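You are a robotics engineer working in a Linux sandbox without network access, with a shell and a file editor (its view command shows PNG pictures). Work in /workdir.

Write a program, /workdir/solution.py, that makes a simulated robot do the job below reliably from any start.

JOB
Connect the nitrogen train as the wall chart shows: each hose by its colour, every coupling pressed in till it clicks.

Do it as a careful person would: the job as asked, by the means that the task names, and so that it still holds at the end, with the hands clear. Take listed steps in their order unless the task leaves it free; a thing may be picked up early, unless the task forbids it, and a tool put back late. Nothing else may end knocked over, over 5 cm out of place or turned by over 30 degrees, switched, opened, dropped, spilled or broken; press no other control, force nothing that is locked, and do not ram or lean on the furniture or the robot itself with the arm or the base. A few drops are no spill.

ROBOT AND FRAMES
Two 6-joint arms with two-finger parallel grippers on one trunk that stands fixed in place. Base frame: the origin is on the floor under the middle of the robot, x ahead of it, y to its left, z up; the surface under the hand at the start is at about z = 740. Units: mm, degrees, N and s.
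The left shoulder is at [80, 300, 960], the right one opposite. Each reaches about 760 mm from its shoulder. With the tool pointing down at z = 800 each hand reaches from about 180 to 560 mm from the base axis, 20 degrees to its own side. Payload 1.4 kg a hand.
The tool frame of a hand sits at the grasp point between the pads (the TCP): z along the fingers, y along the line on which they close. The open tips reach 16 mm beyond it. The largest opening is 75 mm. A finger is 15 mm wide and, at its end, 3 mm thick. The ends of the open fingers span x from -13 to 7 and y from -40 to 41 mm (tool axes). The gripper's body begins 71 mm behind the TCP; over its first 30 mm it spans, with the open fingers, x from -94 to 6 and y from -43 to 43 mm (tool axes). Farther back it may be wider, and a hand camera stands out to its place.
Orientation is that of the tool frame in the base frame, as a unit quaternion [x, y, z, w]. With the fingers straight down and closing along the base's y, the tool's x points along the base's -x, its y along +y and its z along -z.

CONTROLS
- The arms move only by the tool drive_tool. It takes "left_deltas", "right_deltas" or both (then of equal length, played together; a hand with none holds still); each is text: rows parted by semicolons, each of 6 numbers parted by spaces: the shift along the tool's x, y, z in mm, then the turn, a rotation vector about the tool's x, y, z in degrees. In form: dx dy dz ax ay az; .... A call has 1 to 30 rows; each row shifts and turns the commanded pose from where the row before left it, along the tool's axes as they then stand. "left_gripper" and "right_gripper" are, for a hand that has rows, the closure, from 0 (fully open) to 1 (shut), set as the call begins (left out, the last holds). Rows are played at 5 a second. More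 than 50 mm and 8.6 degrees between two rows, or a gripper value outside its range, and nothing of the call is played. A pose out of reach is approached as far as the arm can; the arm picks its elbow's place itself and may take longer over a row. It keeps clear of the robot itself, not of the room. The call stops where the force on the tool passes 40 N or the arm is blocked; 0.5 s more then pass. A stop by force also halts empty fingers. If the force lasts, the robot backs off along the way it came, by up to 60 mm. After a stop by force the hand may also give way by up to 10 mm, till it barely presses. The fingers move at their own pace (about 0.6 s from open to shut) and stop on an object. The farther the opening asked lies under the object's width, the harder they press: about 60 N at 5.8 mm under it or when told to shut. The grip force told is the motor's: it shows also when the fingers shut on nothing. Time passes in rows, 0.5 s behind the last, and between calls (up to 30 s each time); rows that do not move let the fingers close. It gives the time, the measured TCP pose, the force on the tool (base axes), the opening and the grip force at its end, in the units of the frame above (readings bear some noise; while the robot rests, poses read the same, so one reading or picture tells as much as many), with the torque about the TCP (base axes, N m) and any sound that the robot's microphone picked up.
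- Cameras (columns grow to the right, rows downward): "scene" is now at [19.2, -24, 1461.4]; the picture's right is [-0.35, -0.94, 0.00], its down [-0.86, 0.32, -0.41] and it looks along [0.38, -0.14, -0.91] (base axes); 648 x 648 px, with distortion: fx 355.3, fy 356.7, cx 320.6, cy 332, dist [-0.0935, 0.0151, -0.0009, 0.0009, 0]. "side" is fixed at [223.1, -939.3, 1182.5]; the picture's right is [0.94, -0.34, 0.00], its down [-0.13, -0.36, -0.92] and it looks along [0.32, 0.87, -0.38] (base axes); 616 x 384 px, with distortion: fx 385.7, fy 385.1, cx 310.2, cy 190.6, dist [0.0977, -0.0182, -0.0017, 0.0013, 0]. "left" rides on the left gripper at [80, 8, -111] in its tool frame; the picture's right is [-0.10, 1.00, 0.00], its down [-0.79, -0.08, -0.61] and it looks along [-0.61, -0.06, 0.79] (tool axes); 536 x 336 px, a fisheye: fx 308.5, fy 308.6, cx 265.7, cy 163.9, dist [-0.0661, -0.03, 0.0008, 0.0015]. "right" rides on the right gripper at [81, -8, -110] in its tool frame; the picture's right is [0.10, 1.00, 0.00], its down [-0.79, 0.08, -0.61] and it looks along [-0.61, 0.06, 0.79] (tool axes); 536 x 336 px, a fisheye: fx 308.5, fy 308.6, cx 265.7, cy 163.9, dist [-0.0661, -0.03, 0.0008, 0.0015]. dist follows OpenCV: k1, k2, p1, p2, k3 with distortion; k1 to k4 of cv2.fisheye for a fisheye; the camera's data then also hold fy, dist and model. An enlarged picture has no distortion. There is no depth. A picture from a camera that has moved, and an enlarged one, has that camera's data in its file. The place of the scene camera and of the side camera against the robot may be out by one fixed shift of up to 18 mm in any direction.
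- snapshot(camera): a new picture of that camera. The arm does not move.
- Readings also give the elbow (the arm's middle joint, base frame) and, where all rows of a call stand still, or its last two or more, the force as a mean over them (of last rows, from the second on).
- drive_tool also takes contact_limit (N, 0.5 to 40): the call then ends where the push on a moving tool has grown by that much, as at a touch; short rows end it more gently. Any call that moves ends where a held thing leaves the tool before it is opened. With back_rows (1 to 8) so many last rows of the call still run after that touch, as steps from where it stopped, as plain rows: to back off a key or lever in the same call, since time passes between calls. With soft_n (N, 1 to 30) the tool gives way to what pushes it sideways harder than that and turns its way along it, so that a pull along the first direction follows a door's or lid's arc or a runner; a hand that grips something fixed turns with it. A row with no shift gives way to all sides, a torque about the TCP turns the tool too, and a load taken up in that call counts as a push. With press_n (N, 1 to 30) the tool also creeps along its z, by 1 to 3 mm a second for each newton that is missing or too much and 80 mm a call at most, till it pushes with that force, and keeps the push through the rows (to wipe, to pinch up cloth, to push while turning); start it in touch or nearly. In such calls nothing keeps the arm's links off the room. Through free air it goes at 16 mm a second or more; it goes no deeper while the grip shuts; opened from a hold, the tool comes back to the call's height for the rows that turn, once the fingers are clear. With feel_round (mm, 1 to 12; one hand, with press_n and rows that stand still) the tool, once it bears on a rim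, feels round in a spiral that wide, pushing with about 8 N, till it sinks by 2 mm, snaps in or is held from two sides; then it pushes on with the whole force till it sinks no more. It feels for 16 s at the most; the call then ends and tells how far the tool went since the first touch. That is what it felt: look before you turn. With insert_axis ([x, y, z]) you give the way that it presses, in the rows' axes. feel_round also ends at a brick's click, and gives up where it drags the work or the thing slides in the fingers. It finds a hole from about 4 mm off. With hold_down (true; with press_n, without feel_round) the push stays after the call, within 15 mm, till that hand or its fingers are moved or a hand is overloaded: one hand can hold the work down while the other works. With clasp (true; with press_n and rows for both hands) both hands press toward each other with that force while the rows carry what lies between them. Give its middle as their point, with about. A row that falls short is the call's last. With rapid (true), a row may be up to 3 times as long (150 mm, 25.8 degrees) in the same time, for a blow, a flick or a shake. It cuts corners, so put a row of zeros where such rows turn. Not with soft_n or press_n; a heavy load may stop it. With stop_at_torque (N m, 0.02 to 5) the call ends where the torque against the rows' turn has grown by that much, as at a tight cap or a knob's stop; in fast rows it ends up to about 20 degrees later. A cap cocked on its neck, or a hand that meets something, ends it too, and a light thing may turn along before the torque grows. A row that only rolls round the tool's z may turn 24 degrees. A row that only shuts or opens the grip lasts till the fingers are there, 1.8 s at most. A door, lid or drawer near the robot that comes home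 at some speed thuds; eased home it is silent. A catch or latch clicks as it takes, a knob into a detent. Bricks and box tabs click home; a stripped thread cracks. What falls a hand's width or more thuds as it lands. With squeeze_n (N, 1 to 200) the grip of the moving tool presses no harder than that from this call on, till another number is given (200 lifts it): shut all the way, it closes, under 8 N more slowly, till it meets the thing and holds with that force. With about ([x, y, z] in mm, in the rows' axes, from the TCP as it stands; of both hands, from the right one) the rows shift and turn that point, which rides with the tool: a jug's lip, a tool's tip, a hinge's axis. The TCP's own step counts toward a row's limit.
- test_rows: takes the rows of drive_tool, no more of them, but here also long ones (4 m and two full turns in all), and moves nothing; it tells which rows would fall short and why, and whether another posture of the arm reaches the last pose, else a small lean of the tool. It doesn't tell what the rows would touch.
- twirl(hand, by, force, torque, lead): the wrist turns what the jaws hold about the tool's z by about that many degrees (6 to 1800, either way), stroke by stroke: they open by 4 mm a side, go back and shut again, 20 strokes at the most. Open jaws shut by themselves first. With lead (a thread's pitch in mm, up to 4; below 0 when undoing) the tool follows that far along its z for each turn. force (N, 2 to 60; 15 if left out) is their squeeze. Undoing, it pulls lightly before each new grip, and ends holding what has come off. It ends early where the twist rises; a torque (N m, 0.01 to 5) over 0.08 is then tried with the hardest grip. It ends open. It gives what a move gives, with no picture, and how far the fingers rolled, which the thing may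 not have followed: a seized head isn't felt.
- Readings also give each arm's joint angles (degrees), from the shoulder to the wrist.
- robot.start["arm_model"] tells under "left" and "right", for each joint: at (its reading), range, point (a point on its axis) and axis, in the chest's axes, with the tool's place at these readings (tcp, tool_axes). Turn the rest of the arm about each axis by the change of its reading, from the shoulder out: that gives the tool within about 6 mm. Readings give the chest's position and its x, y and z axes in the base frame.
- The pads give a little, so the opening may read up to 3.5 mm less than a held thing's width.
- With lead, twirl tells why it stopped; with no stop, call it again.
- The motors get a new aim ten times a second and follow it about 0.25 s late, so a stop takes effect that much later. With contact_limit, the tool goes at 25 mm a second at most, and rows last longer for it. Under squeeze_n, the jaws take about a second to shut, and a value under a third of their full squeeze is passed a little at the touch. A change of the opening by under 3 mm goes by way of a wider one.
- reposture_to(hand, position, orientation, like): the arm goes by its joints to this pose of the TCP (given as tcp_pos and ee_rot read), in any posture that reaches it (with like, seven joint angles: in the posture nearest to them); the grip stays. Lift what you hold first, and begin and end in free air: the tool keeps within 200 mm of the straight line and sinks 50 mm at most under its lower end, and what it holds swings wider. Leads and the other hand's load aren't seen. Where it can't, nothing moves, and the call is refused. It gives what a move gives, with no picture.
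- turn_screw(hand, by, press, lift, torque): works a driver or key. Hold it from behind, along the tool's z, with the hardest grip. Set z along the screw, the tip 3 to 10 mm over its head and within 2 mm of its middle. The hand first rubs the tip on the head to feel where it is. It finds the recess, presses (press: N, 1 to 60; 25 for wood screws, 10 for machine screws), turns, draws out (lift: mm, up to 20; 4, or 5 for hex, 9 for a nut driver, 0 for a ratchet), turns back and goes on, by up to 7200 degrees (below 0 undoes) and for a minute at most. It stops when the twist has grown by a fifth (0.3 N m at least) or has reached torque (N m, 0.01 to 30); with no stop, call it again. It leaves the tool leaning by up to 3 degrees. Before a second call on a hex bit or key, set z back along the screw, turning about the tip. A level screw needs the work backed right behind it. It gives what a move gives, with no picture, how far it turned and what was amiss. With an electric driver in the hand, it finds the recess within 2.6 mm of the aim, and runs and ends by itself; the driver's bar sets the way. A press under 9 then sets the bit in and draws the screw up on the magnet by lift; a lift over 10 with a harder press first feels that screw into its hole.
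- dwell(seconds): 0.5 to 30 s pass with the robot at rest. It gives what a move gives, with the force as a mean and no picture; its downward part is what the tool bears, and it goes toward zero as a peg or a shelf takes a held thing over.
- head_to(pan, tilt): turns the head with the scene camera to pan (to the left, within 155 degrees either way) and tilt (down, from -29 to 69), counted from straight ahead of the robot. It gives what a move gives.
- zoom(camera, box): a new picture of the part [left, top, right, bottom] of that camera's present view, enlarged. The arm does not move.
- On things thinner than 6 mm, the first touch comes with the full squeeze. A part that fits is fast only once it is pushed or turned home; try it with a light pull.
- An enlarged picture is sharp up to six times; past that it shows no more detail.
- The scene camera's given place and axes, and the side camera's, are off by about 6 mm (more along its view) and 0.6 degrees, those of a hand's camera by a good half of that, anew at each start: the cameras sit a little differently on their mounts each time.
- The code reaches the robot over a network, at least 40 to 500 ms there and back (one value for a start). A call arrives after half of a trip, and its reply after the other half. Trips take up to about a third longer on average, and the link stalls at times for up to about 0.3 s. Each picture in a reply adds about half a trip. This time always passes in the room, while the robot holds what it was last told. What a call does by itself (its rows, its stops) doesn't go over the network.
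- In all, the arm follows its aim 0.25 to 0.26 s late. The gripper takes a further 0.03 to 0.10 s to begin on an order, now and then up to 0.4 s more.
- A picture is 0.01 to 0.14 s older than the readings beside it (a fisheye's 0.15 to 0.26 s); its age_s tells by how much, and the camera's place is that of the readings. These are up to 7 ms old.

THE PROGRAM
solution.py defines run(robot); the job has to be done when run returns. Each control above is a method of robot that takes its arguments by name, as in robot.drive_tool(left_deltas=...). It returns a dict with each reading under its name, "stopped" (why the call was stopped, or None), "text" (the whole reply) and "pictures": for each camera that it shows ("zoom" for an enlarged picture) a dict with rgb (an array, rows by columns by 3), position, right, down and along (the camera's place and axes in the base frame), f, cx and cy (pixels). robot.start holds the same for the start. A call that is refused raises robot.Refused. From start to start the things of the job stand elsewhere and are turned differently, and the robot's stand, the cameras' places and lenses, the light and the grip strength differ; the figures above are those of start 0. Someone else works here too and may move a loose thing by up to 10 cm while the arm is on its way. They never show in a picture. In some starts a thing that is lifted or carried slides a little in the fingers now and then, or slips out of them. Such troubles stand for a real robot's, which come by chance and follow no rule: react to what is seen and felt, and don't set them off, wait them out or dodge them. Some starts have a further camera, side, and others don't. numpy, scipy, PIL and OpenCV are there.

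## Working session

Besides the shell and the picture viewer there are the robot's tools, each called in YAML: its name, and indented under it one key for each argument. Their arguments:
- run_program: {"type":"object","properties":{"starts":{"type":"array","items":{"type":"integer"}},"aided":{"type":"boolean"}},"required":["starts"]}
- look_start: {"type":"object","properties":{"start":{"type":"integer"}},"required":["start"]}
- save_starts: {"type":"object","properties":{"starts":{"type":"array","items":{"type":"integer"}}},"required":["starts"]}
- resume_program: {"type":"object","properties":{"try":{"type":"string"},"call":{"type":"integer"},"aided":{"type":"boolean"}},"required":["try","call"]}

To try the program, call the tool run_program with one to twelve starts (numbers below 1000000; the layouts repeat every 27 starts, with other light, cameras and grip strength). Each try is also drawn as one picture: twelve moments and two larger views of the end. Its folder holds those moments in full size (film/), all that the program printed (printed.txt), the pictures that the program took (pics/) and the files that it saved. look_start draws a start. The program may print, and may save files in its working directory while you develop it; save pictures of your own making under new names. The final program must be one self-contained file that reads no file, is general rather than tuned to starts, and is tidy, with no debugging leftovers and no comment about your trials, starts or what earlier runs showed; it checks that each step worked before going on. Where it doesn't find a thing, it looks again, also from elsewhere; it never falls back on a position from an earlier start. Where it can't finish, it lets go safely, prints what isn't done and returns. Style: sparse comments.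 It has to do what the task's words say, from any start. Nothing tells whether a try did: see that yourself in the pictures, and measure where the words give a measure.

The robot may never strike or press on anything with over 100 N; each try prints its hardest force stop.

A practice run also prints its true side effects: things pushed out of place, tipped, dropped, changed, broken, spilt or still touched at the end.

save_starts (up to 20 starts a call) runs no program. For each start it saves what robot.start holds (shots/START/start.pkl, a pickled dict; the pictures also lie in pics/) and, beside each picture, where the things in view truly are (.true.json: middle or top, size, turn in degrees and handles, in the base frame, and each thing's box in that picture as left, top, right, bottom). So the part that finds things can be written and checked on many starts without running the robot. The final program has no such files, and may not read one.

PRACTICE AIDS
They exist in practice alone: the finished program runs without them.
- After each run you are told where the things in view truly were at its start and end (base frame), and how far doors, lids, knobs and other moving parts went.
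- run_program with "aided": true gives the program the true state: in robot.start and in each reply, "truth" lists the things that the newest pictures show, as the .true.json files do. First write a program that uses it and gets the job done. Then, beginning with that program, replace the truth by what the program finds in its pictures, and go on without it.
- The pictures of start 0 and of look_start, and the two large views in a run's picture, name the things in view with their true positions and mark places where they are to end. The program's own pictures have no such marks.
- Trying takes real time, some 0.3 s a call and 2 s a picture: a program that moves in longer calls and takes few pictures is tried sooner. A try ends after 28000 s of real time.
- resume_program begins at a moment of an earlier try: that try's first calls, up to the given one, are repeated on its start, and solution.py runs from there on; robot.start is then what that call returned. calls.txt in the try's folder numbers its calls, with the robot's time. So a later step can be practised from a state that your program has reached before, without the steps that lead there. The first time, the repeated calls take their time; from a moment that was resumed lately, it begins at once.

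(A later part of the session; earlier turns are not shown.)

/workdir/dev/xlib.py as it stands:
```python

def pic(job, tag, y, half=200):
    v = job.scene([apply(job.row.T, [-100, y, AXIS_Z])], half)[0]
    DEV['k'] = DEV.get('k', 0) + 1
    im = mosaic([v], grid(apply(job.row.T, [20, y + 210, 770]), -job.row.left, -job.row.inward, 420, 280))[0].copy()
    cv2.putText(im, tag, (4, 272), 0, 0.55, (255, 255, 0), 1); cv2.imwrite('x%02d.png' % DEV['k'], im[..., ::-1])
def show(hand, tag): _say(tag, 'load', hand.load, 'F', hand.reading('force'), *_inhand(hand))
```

```bash
cd /workdir && ls -la src dev && cat build.sh x.sh && wc -l src/*.py
```

```text
dev:
total 224
drwxr-xr-x 3 agent agent  4096 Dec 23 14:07 .
drwxr-xr-x 9 agent agent  4096 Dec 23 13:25 ..
-rw-r--r-- 1 agent agent  4962 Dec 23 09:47 base.py
-rw-r--r-- 1 agent agent   844 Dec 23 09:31 e1.py
-rw-r--r-- 1 agent agent  1129 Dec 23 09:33 e2.py
-rw-r--r-- 1 agent agent  1048 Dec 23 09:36 e3.py
-rw-r--r-- 1 agent agent  1173 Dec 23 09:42 e4.py
-rw-r--r-- 1 agent agent  1284 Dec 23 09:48 e5.py
-rw-r--r-- 1 agent agent   864 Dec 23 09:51 e6.py
-rw-r--r-- 1 agent agent  1220 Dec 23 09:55 e7.py
-rw-r--r-- 1 agent agent   942 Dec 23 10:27 e8.py
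-rw-r--r-- 1 agent agent   286 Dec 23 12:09 ed.py
-rw-r--r-- 1 agent agent  6631 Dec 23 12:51 hook.py
-rw-r--r-- 1 agent agent   989 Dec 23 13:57 io.py
drwxr-xr-x 2 agent agent  4096 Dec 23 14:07 src_v1
-rw-r--r-- 1 agent agent  1083 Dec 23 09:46 stiff.py
-rw-r--r-- 1 agent agent  1236 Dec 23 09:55 t1.py
-rw-r--r-- 1 agent agent   831 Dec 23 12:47 t10.py
-rw-r--r-- 1 agent agent   688 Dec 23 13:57 t11.py
-rw-r--r-- 1 agent agent   742 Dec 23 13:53 t12.py
-rw-r--r-- 1 agent agent  1917 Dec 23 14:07 t13.py
-rw-r--r-- 1 agent agent   480 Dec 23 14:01 t14.py
-rw-r--r-- 1 agent agent   938 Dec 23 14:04 t15.py
-rw-r--r-- 1 agent agent 65728 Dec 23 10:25 t2.pkl
-rw-r--r-- 1 agent agent  2712 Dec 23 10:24 t2.py
-rw-r--r-- 1 agent agent  2031 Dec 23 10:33 t3.py
-rw-r--r-- 1 agent agent   722 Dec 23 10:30 t4.py
-rw-r--r-- 1 agent agent   981 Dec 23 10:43 t5.py
-rw-r--r-- 1 agent agent   504 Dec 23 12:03 t6.py
-rw-r--r-- 1 agent agent   373 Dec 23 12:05 t7.py
-rw-r--r-- 1 agent agent   866 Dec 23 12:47 t8.py
-rw-r--r-- 1 agent agent   812 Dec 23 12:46 t9.py
-rw-r--r-- 1 agent agent  1097 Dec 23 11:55 x1.py
-rw-r--r-- 1 agent agent  1349 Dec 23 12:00 x2.py
-rw-r--r-- 1 agent agent  1010 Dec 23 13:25 x3.py
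-rw-r--r-- 1 agent agent   408 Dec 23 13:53 x4.py
-rw-r--r-- 1 agent agent  1322 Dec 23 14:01 x5.py
-rw-r--r-- 1 agent agent   459 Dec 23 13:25 xlib.py

src:
total 96
drwxr-xr-x 2 agent agent  4096 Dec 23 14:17 .
drwxr-xr-x 9 agent agent  4096 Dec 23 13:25 ..
-rw-r--r-- 1 agent agent  4404 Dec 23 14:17 a_geom.py
-rw-r--r-- 1 agent agent  4010 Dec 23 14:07 b_row.py
-rw-r--r-- 1 agent agent  9067 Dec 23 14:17 c_bench.py
-rw-r--r-- 1 agent agent  7362 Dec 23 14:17 c_hose.py
-rw-r--r-- 1 agent agent 12481 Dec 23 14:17 d_arm.py
-rw-r--r-- 1 agent agent  5160 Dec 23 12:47 e_hand.py
-rw-r--r-- 1 agent agent  8186 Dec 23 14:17 g_plan.py
-rw-r--r-- 1 agent agent 10286 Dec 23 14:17 g_plan2.py
-rw-r--r-- 1 agent agent 11694 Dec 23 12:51 h_job.py
#!/bin/sh
cd /workdir; cat src/*.py > solution.py; [ "$1" = dev ] && cat dev/hook.py >> solution.py; python3 -m pyflakes solution.py 2>/dev/null; python3 -c "import ast;ast.parse(open('/workdir/solution.py').read())"
#!/bin/sh
cd /workdir; ./build.sh dev; cat dev/xlib.py dev/$1.py >> solution.py
  140 src/a_geom.py
   82 src/b_row.py
  164 src/c_bench.py
  129 src/c_hose.py
  266 src/d_arm.py
  108 src/e_hand.py
  153 src/g_plan.py
  179 src/g_plan2.py
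  242 src/h_job.py
 1463 total
```

```bash
cd /workdir && cat src/a_geom.py src/b_row.py
```

```text
from collections import Counter
from dataclasses import dataclass
from functools import cache
from itertools import combinations, islice, permutations, product

import cv2
import numpy as np
from scipy import ndimage
from scipy.optimize import least_squares
from scipy.spatial.transform import Rotation

TABLE = 740.0
UP = np.array([0.0, 0.0, 1.0])


def pose(R, p):
    T = np.eye(4)
    T[:3, :3], T[:3, 3] = R, p
    return T


def rot(vec):
    """Rotation matrix of a rotation vector in degrees."""
    return cv2.Rodrigues(np.radians(np.asarray(vec, float)))[0]


def level(place, heading):
    return pose(rot([0, 0, heading]), place)


def raised(T, height):
    return pose(T[:3, :3], T[:3, 3] + height * UP)


def shift(x, y=0.0, z=0.0):
    return pose(np.eye(3), [x, y, z])


def flat(points):
    """Points as x + iy."""
    return points[..., 0] + 1j * points[..., 1]


def lifted(points, z):
    return np.stack(np.broadcast_arrays(points.real, points.imag, z), -1)


def rotvec(R):
    return Rotation.from_matrix(R).as_rotvec(degrees=True)


def inv(T):
    return pose(T[:3, :3].T, -T[:3, :3].T @ T[:3, 3])


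def apply(T, points):
    return np.asarray(points, float) @ T[:3, :3].T + T[:3, 3]


def unit(v):
    return v / np.linalg.norm(v, axis=-1, keepdims=True)


def nudged(T, d):
    """T shifted by d[:3] and turned about its own origin by d[3:], both in the outer axes."""
    return pose(rot(d[3:]) @ T[:3, :3], T[:3, 3] + d[:3])


def gap(A, B):
    """The nudge that takes pose A to pose B."""
    return np.r_[B[:3, 3] - A[:3, 3], rotvec(B[:3, :3] @ A[:3, :3].T)]


def wrap(angle):
    return (angle + 180) % 360 - 180


class View:
    """A picture with its camera; T is the camera's pose, which a better estimate may replace."""

    def __init__(self, data):
        self.rgb = np.ascontiguousarray(data["rgb"])
        self.h, self.w = self.rgb.shape[:2]
        axes = np.array([data["right"], data["down"], data["along"]], float).T
        self.T = pose(Rotation.from_matrix(axes).as_matrix(), data["position"])
        self.f = np.array([data["f"], data.get("fy", data["f"])])
        self.c = np.array([data["cx"], data["cy"]])
        self.dist = data.get("dist")
        self.fisheye = data.get("model") == "fisheye"

    def pixels(self, X):
        """Pixels of points given in the camera's own axes."""
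        if self.fisheye:
            r = np.maximum(np.hypot(X[..., 0], X[..., 1]), 1e-9)
            t = np.minimum(np.arctan2(r, X[..., 2]), 1.35)
            k = self.dist
            t2 = t * t
            x = X[..., :2] * (t * (1 + t2 * (k[0] + t2 * (k[1] + t2 * (k[2] + t2 * k[3])))) / r)[..., None]
        else:
            x = X[..., :2] / np.maximum(X[..., 2:], 1e-3)
            if self.dist is not None:
                r2 = np.minimum((x * x).sum(-1, keepdims=True), 2.0)
                x = x * (1 + self.dist[0] * r2 + self.dist[1] * r2 * r2)
        return x * self.f + self.c

    def project(self, points, T=None):
        return self.pixels(apply(inv(self.T if T is None else T), points))

    def inside(self, uv, margin=1):
        return ((uv[..., 0] >= margin) & (uv[..., 0] <= self.w - 1 - margin)
                & (uv[..., 1] >= margin) & (uv[..., 1] <= self.h - 1 - margin))

    def sample(self, uv, image=None):
        image = self.rgb if image is None else image
        return cv2.remap(image, uv.astype(np.float32), None, cv2.INTER_LINEAR, borderMode=cv2.BORDER_REPLICATE)


def mosaic(views, points):
    """The views' colours at a grid of points, each from the view that has it most central."""
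    out = np.zeros(points.shape[:2] + (3,), np.uint8)
    best = np.zeros(points.shape[:2])
    for view in views:
        uv = view.project(points)
        depth = np.minimum(np.minimum(uv[..., 0], view.w - 1 - uv[..., 0]),
                           np.minimum(uv[..., 1], view.h - 1 - uv[..., 1]))
        take = depth > best
        out[take] = view.sample(uv)[take]
        best[take] = depth[take]
    return out, best > 0


def grid(origin, across, down, width, height):
    u, v = np.meshgrid(np.arange(width), np.arange(height))
    return origin + u[..., None] * np.asarray(across, float) + v[..., None] * np.asarray(down, float)


def on_level(eye, points, z):
    """Where the rays from the eye through the points meet the height z."""
    d = points - eye
    return eye + d * ((z - eye[2]) / d[..., 2])[..., None]


PORT_Z, PITCH, HALF_GAP = 782.0, 135.0, 26.0
RING_R, HOLE_R = 9.7, 3.75
AXIS_Z, TIP, HEX, COLLAR, SEATED = TABLE + 7.5, 30.5, 10.5, 18.5, 12.0


class Trouble(Exception):
    """A step did not work."""


def ring_peaks(views, points, least):
    """Centres and scores of the port rings on a grid of points with 0.5 mm spacing."""
    image, seen = mosaic(views, points)
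    r = np.hypot(*np.mgrid[-24:25, -24:25]) / 2
    ring = np.clip((RING_R - r) * 2 + 0.5, 0, 1) * np.clip((r - HOLE_R) * 2 + 0.5, 0, 1)
    m = cv2.matchTemplate(image.min(2).astype(np.float32), ring.astype(np.float32), cv2.TM_CCOEFF_NORMED)
    m[~ndimage.minimum_filter(seen, 41)[24:-24, 24:-24]] = 0
    centres, scores = [], []
    for i, j in np.argwhere(((m == ndimage.maximum_filter(m, 31)) & (m > least))[1:-1, 1:-1]) + 1:
        di, dj = (0.5 * (a - b) / min(a + b - 2 * m[i, j], -1e-6)
                  for a, b in ((m[i - 1, j], m[i + 1, j]), (m[i, j - 1], m[i, j + 1])))
        centres.append(points[i + 24, j + 24] + di * (points[1, 0] - points[0, 0]) + dj * (points[0, 1] - points[0, 0]))
        scores.append(m[i, j])
    return np.reshape(centres, (-1, 3)), np.array(scores)


class Row:
    """The row of boxes. Its frame has x into the faces, y along them to the left and z as the base."""

    def __init__(self, views):
        eye = views[0].T[:3, 3]
        spots = self.first_look(views, eye)
        self.box = np.r_[0, np.cumsum(-np.diff(spots[:, 1]) > 67)]
        side = np.array([(np.sum(self.box[i:] == b) - np.sum(self.box[:i + 1] == b)) for i, b in enumerate(self.box)])
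        self.y = side * HALF_GAP - self.box * PITCH
        flat = np.c_[0 * self.y, self.y]

        def misfit(p):
            c, s = np.cos(p[2]), np.sin(p[2])
            return (flat @ [[c, s], [-s, c]] + p[:2] - eye[:2] - p[3] * (spots[:, :2] - eye[:2])).ravel()

        fit = least_squares(misfit, [spots[0, 0], spots[0, 1], 0, 1])
        if np.abs(fit.fun).max() > 4 or abs(fit.x[3] - 1) > 0.05:
            raise Trouble("the ports do not form a regular row")
        self.T = pose(rot([0, 0, np.degrees(fit.x[2])]), [fit.x[0], fit.x[1], 0])
        self.eye_lift = (fit.x[3] - 1) * (eye[2] - PORT_Z)
        self.ports = apply(self.T, np.c_[flat, np.full(len(flat), PORT_Z)])
        self.inward, self.left = self.T[:3, 0], self.T[:3, 1]
        self.yaw = np.degrees(fit.x[2])

    @staticmethod
    def first_look(views, eye):
        """The rings from left to right, by the camera's given place."""
        plane = grid(np.array([510.0, 600, 960]), [0, -0.5, 0], [0, 0, -0.5], 2600, 700)
        spots, scores = ring_peaks(views, plane, 0.6)
        if len(spots) < 4:
            raise Trouble("the ports are not in view")
        best = on_level(eye, spots[np.argsort(-scores)[:7]], PORT_Z)
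        slope, x0 = np.polyfit(best[:, 1], best[:, 0], 1)
        plane = grid(np.array([x0 + 600 * slope, 600, PORT_Z + 30]), unit(np.array([slope, 1, 0])) * -0.5,
                     [0, 0, -0.5], 2600, 120)
        spots, _ = ring_peaks(views, plane, 0.72)
        if len(spots) < 4:
            raise Trouble("the ports are not in view")
        return on_level(eye, spots[np.argsort(-spots[:, 1])], PORT_Z)

    def face(self, y, z, width, height, step=0.5, depth=0.0):
        """A grid on the faces' plane from its upper left corner, in the row's frame."""
        return grid(apply(self.T, [depth, y, z]), -step * self.left, -step * UP, int(width / step), int(height / step))

    def ahead(self, points):
        """How far points lie in front of the faces."""
        return (self.T[:3, 3] - points) @ self.inward

    def before(self, port, ahead, up=0.0, aside=0.0):
        """A coupling's pose on a port's axis, its tip so far ahead of the ring."""
        return level(self.ports[port] - (TIP + ahead) * self.inward + up * UP + aside * self.left, self.yaw)

    def depth(self, T):
        """How far the tip of a coupling at T reaches behind the rings."""
        return -self.ahead(apply(T, [TIP, 0, 0]))
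```

```bash
cd /workdir && cat src/c_bench.py src/c_hose.py
```

```text
TINTS = {"red": (33, 0.9), "yellow": (85, 1.2), "green": (173, 0.58), "blue": (241, 0.7)}


def colour_shares(rgb, ground):
    """How much each pixel shows each hose colour, judged against the colour of the ground."""
    level = (rgb.astype(np.float32) + 4) / (np.asarray(ground, np.float32) + 4)
    r, g, b = np.moveaxis(np.log(level), -1, 0)
    x, y = (r - g) / 2 ** 0.5, (r + g - 2 * b) / 6 ** 0.5
    hue, depth, value = np.degrees(np.arctan2(y, x)), np.hypot(x, y), level.max(-1)
    shares = {name: np.clip((depth / full - 0.22) / 0.36, 0, 1) * (np.abs(wrap(hue - middle)) < 26) * (value > 0.15)
              for name, (middle, full) in TINTS.items()}
    shares["black"] = np.clip((0.72 - value) / 0.27, 0, 1) * np.clip((0.3 - depth) / 0.1, 0, 1)
    return {name: share.astype(np.float32) for name, share in shares.items()}


def patch(along, across, step=1.5):
    """Points that fill a rectangle in a coupling's frame."""
    spans = [np.linspace(a, b, 1 + max(1, round((b - a) / step))) for a, b in (along, across)]
    return np.stack(np.meshgrid(*spans), -1).reshape(-1, 2)


def around(shifts, turns):
    return np.stack(np.meshgrid(shifts, shifts, turns), -1).reshape(-1, 3)


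class Coupling:
    """A coupling, loose or in a port. Its frame sits in the middle of the coloured sleeve, x towards the stem."""

    def __init__(self, colour, T, score, port=None):
        self.colour, self.T, self.score, self.port = colour, T, score, port

    @property
    def place(self):
        return self.T[:3, 3]

    @property
    def heading(self):
        return np.degrees(np.arctan2(self.T[1, 0], self.T[0, 0]))

    def seen_in(self, view):
        """This coupling as a close view shows it."""
        pixels = view.rgb.reshape(-1, 3)[::37]
        grey = pixels.min(1)
        shares = colour_shares(view.rgb, np.median(pixels[grey >= np.percentile(grey, 70)], 0))
        own = shares[self.colour]
        covered = np.maximum(own, 0.6 * np.max([s for name, s in shares.items() if name != "black"], 0))

        def best(changes):
            places = self.place + changes * [1, 1, 0]
            angles = np.radians(self.heading + changes[:, 2])
            along = np.c_[np.cos(angles), np.sin(angles), 0 * angles]
            across = unit(np.cross(places - view.T[:3, 3], along))
            frames = np.stack([along, across, np.cross(across, along)], 1)

            def mean(image, points, height):
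                points = np.c_[points, np.full(len(points), height)]
                return view.sample(view.project(places[:, None] + points @ frames), image).mean(1)

            beside = np.vstack([patch((-9, 9), (side * 9.5, side * 11.5), 3) for side in (1, -1)])
            behind = np.vstack([patch((-27, -23), (side * 5.5, side * 7.5)) for side in (1, -1)])
            scores = (0.5 * mean(covered, patch((-10, 9), (-7.5, 7.5), 2.5), 0) - 0.4 * mean(own, beside, 0)
                      + 0.3 * mean(covered, patch((4, 10), (-3, 3)), 7.5) - 0.15 * mean(own, behind, 0)
                      + 0.2 * mean(covered, patch((-18, -12), (-4, 4), 2), 0)
                      - (0.05 if self.colour == "black" else 0.3) * mean(own, patch((12, 17), (-3, 3)), 7.5))
            prior = ((changes / [35, 35, 60]) ** 2).sum(1)
            return changes[np.argmax(scores - prior)], scores[np.argmax(scores - prior)]

        rough, _ = best(around(np.arange(-8, 9, 2), np.arange(-12, 13, 4)))
        change, score = best(rough + around(np.arange(-1.5, 1.6, 0.5), np.arange(-3, 4, 1.5)))
        return Coupling(self.colour, level(self.place + change * [1, 1, 0], self.heading + change[2]), score)


class Bench:
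    """The bench from above, a pixel to the millimetre, with its hoses and loose couplings."""

    BODY = np.vstack([patch((-9.5, 9.5), (-7, 7)), patch((-17, -11), (-4, 4)), patch((-25, -19), (-1.5, 1.5))])
    NUT = patch((12.5, 17.5), (-6, 6))
    BESIDE = np.vstack([patch(along, across, step) * [1, side] for side in (1, -1) for along, across, step in (
        ((-9, 9), (10, 12), 3), ((-19, -12.5), (6.5, 9), 1.3), ((-25, -20.5), (5, 8), 1.5), ((21, 27), (5.5, 8), 2))])
    TAIL = np.vstack([patch((-s, -s + 0.1), (18 - s, s - 18), (s - 18) / 5)[::2] for s in (30, 36, 42)])

    def __init__(self, views, row):
        self.views, self.row, self.eye = views, row, views[0].T[:3, 3]
        self.corner = apply(row.T, [4, row.y[0] + 200, AXIS_Z])
        points = grid(self.corner, -row.left, -row.inward, int(row.y[0] - row.y[-1]) + 400, 340)
        self.image, self.seen = mosaic(views, points)
        self.image = cv2.GaussianBlur(self.image, (0, 0), 0.5)
        coarse = cv2.medianBlur(cv2.resize(self.image, None, fx=0.25, fy=0.25, interpolation=cv2.INTER_AREA), 17)
        ground = cv2.resize(coarse, self.image.shape[1::-1])
        self.ground = np.median(self.image[30:200][self.seen[30:200]], 0)
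        self.shares = colour_shares(self.image, np.maximum(ground, 0.7 * self.ground))
        dark = np.median(self.shares["black"][150:, 150:-150], axis=1) > 0.2
        self.depth = 150 + (dark.argmax() if dark.any() else len(dark))
        self.shares["black"][:6] = self.shares["black"][self.depth - 5:] = 0
        wide = cv2.morphologyEx(self.shares["black"], cv2.MORPH_OPEN, np.ones((29, 29), np.uint8))
        self.hidden = ndimage.maximum_filter((wide > 0.5) | ~self.seen, 5)
        for share in self.shares.values():
            share[self.hidden] = 0
        self.hoses = np.max(list(self.shares.values()), 0)

    def pixels(self, points):
        """Columns and rows of points given as x + iy."""
        d = (flat(self.corner) - points) / flat(self.row.inward)
        return np.stack([d.imag, d.real], -1).astype(np.float32)

    def at(self, image, points):
        uv = self.pixels(points).reshape(len(points), -1, 2)
        return cv2.remap(image, uv, None, cv2.INTER_LINEAR, borderMode=cv2.BORDER_REPLICATE).reshape(points.shape)

    def apparent(self, points):
        """Where points that may lie higher appear on the bench."""
        return flat(on_level(self.eye, points, AXIS_Z))

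    def sample(self, image, poses, points):
        """The image at the points of each pose (x, y, heading)."""
        poses = np.atleast_2d(poses)
        return self.at(image, flat(poses)[:, None] + np.exp(1j * np.radians(poses[:, 2:])) * flat(points))

    def couplings(self, colour):
        own = self.shares[colour]
        covered = np.maximum(own, 0.6 * self.hoses)

        def best(poses):
            tail = self.sample(covered, poses, self.TAIL).reshape(len(poses), 3, -1).max(2).mean(1)
            scores = (self.sample(covered, poses, self.BODY).mean(1) - 0.25 * (1 - tail)
                      - 0.5 * self.sample(own, poses, self.BESIDE).mean(1)
                      - (0.06 if colour == "black" else 0.25) * self.sample(own, poses, self.NUT).mean(1))
            return poses[scores.argmax()], scores.max()

        thick = cv2.GaussianBlur(own, (0, 0), 4.5)
        spots = np.argwhere((thick == ndimage.maximum_filter(thick, 9)) & (thick > 0.45))
        found = []
        for i, j in sorted(spots, key=lambda spot: -thick[tuple(spot)])[:20]:
            start = (self.corner - j * self.row.left - i * self.row.inward)[:2]
            rough, _ = best(np.r_[start, 0] + around(np.arange(-8, 9, 2), np.arange(0, 360, 12)))
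            found.append(best(rough + around(np.arange(-2, 2.1, 0.5), np.arange(-12, 13, 2))))
        kept = []
        for (x, y, heading), score in sorted(found, key=lambda f: -f[1]):
            if score > 0.5 and all(np.hypot(*(c.place[:2] - [x, y])) > 14 for c in kept):
                kept.append(Coupling(colour, level([x, y, AXIS_Z], heading), score))
        return kept

    def in_port(self, port, colour):
        """The coupling of this colour that sticks in a port, or None."""
        row, place = self.row, self.row.ports[port]
        corner = place + 17 * row.left - 12 * row.inward
        image = mosaic(self.views, grid(corner, -row.left / 2, -row.inward / 2, 69, 100))[0]
        share = colour_shares(image, self.ground)[colour]
        if colour == "black":
            grey = image.mean(2, dtype=np.float32)
            beside = np.minimum(grey[:, :9].mean(1), grey[:, -9:].mean(1))
            share = np.clip((0.9 - grey / beside[:, None]) / 0.35, 0, 1)
        shape = np.zeros((64, 57), np.float32)
        angles = np.linspace(0, 6.3, 24)[:, None]
        rim = np.cos(angles) * row.left + np.sin(angles) * UP
        for length, radius in ((27, 8.2), (35, 5), (70, 3)):
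            points = np.vstack([place - ahead * row.inward + radius * rim for ahead in (0, length)])
            uv = 2 * (corner - on_level(self.eye, points, PORT_Z)) @ np.c_[row.left, row.inward] - [6, 6]
            cv2.fillConvexPoly(shape, cv2.convexHull(np.int32(8 * uv)), 1, shift=3)
        match = cv2.matchTemplate(share, cv2.GaussianBlur(shape, (0, 0), 1), cv2.TM_CCOEFF_NORMED)
        out = (match.max(1).argmax() - 6) / 2
        return Coupling(colour, row.before(port, out - SEATED), match.max(), port) if match.max() > 0.7 else None


STRIDE, HOSE_LENGTH = 5.0, 350.0


def meetings(a, b):
    """Where two lines cross: the index of the stretch on each, and the point."""
    u, v, offset = np.diff(a)[:, None], np.diff(b), b[:-1] - a[:-1, None]
    with np.errstate(all="ignore"):
        s, t = (offset / v).imag / (u / v).imag, (offset / u).imag / -(v / u).imag
    return [(i, j, a[i] + s[i, j] * u[i, 0]) for i, j in np.argwhere((s >= 0) & (s < 1) & (t >= 0) & (t < 1))]


def inside(line, points, inward):
    """How far points lie inside the loop of a line whose ends are carried on to the boxes."""
    outline = np.r_[line[0] + 300 * flat(inward), line, line[-1] + 300 * flat(inward)]
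    outline = np.float32(lifted(outline, 0)[:, :2])
    return np.array([cv2.pointPolygonTest(outline, (float(p.real), float(p.imag)), True) for p in points])


class Hose:
    """A hose from the tip of its left coupling to that of its right one: line as it appears, points as it hangs."""

    LEAD = np.outer(np.arange(TIP, -COLLAR, -STRIDE), [1, 0, 0])

    def __init__(self, bench, ends, middle, score):
        self.bench, self.colour, self.score = bench, ends[0].colour, score
        first, second = (bench.apparent(apply(end.T, self.LEAD)) for end in ends)
        line = np.r_[first, middle, second[::-1]]
        steps = np.diff(line)
        turning = np.angle(steps[1:] / steps[:-1]).sum()
        self.ends, self.line = (list(ends), line) if turning > 0 else (list(ends[::-1]), line[::-1])
        self.loose = [end for end in self.ends if end.port is None]
        self.free = np.min([self.from_end(end) + (1e3 if end.port is None else -TIP - COLLAR) for end in self.ends], 0)
        sag, reach = (36, 300) if self.loose else (17, 175)
        z = PORT_Z - sag * np.sin(np.pi / 2 * np.clip(self.free / reach, 0, 1)) ** 2
        self.points = on_level(bench.eye, lifted(self.line, AXIS_Z), z)

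    def from_end(self, end):
        """The length along the hose from an end's tip to each point."""
        lengths = np.r_[0, np.cumsum(np.abs(np.diff(self.line)))]
        return lengths if end is self.ends[0] else lengths[-1] - lengths

    def frame(self, end, station):
        """The level pose on a coupling or its hose, at a station counted forward from the sleeve's middle."""
        if station > -COLLAR:
            return end.T @ shift(station)
        near = np.abs(self.from_end(end) - TIP + station) < 11
        points = self.points[near][np.argsort(self.from_end(end)[near])]
        return level(np.r_[points.mean(0)[:2], AXIS_Z - 1], np.angle(flat(points[0] - points[-1]), deg=True))

    def showing_at(self, point):
        return self.bench.at(self.bench.shares[self.colour], np.array([point]))[0]

    def showing(self, index, point):
        """How clearly this hose shows at a point of its line."""
        if min(index, len(self.line) - 2 - index) < (TIP - HEX) / STRIDE:
            return 0.45
        way = self.line[index + 1] - self.line[index]
        return self.bench.at(self.bench.shares[self.colour], point + way / abs(way) * np.arange(-2, 3)).mean()

    def crossings(self, other):
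        """The indices on this line of where it lies over another hose, and of where it lies under it."""
        found = [(i, self.showing(i, point) - other.showing(j, point)) for i, j, point in meetings(self.line, other.line)]
        return [i for i, lead in found if lead > 0.2], [i for i, lead in found if lead < -0.2]

    def upper_end(self):
        """Where the hose crosses itself, the end whose part runs on top, unshaded by the other."""
        def shade(index, point):
            way = self.line[index + 1] - self.line[index]
            return self.bench.at(self.bench.image.max(2), point + way / abs(way) * np.arange(-7, 8)).min()

        for i, j, point in meetings(self.line, self.line):
            if j > i + 3:
                return self.ends[int(shade(j, point) > shade(i, point))]
        return None


class Tracer:
    """Finds the hose of one colour by following it from its couplings."""

    def __init__(self, bench, colour):
        self.bench, self.colour = bench, colour
        others = np.max([share * (name != colour) for name, share in bench.shares.items()], 0)
        unknown = bench.hidden | (np.arange(len(others))[:, None] > bench.depth - 6) * (colour == "black")
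        self.support = np.max([1.2 * cv2.GaussianBlur(bench.shares[colour], (0, 0), 2.2),
                               0.5 * cv2.GaussianBlur(others, (0, 0), 1.5), np.float32(0.5 * unknown)], 0)

    def follow(self, end, count):
        """The likeliest ways on from a coupling: their points, last directions and scores."""
        points = self.bench.apparent(apply(end.T, [[-COLLAR, 0, 0]]))[:, None]
        way, bend, score = -np.exp(1j * np.radians([end.heading])), np.zeros(1), np.zeros(1)
        for _ in range(count):
            parent, change = (g.ravel() for g in np.meshgrid(np.arange(len(score)), [0, 1.5, -1.5, 4, -4, 9, -9]))
            bend = bend[parent] + change
            way = way[parent] * np.exp(1j * np.radians(bend))
            point = points[parent, -1] + STRIDE * way
            gain = self.bench.at(self.support, point)
            score = score[parent] + gain - (change / 12) ** 2 - (bend / 45) ** 2
            order = np.argsort(-score)
            cells = np.round(np.c_[point.real, point.imag, 8 * np.angle(way)] / np.where(gain > 0.55, 1.2, 2.5)[:, None])
            keep = order[np.sort(np.unique(cells[order] @ [1e8, 1e4, 1], return_index=True)[1])[:700]]
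            points, way, bend, score = np.c_[points[parent[keep]], point[keep]], way[keep], bend[keep], score[keep]
        return points, way, score / count

    def joined(self, ends, halves):
        (a, way_a, score_a), (b, way_b, score_b) = halves
        join, bend = (b[:, -1] - a[:, -1, None]) / way_a[:, None], np.angle(-way_b / way_a[:, None])
        misfit = ((join.real - 22) / 14) ** 2 + ((join.imag - join.real * bend / 2) / 2.5) ** 2 + (bend / 0.5) ** 2
        scores = (score_a[:, None] + score_b - misfit / a.shape[1]) / 2
        i, j = np.unravel_index(scores.argmax(), scores.shape)
        return Hose(self.bench, ends, np.r_[a[i], b[j, ::-1]], scores[i, j])

    def hose(self, seated):
        """The hose with these couplings in ports, or None. An end that is out of sight has the score 0."""
        taken = [self.bench.apparent(end.place) for end in seated]
        found = [end for end in self.bench.couplings(self.colour) if all(abs(flat(end.place) - p) > 20 for p in taken)]
        ends = seated + found[:2 * (2 - len(seated))]
        halves = [self.follow(end, int(HOSE_LENGTH / 2 / STRIDE) - 2) for end in ends]
        hoses = [self.joined((ends[i], ends[j]), (halves[i], halves[j]))
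                 for i, j in combinations(range(len(ends)), 2) if i == 0 or not seated]
        best = max(hoses, key=lambda hose: hose.score + 0.5 * sum(end.score for end in hose.ends), default=None)
        if len(seated) == 2 or best and best.score > 0.35:
            return best
        if not ends or ends[0].score < 0.7:
            return None
        points, way, score = (part[0] for part in self.follow(ends[0], int(HOSE_LENGTH / STRIDE)))
        unseen = Coupling(self.colour, level(lifted(points[-1] + COLLAR * way, AXIS_Z), np.angle(way, deg=True)), 0)
        return Hose(self.bench, (ends[0], unseen), points[:-1], score)
```

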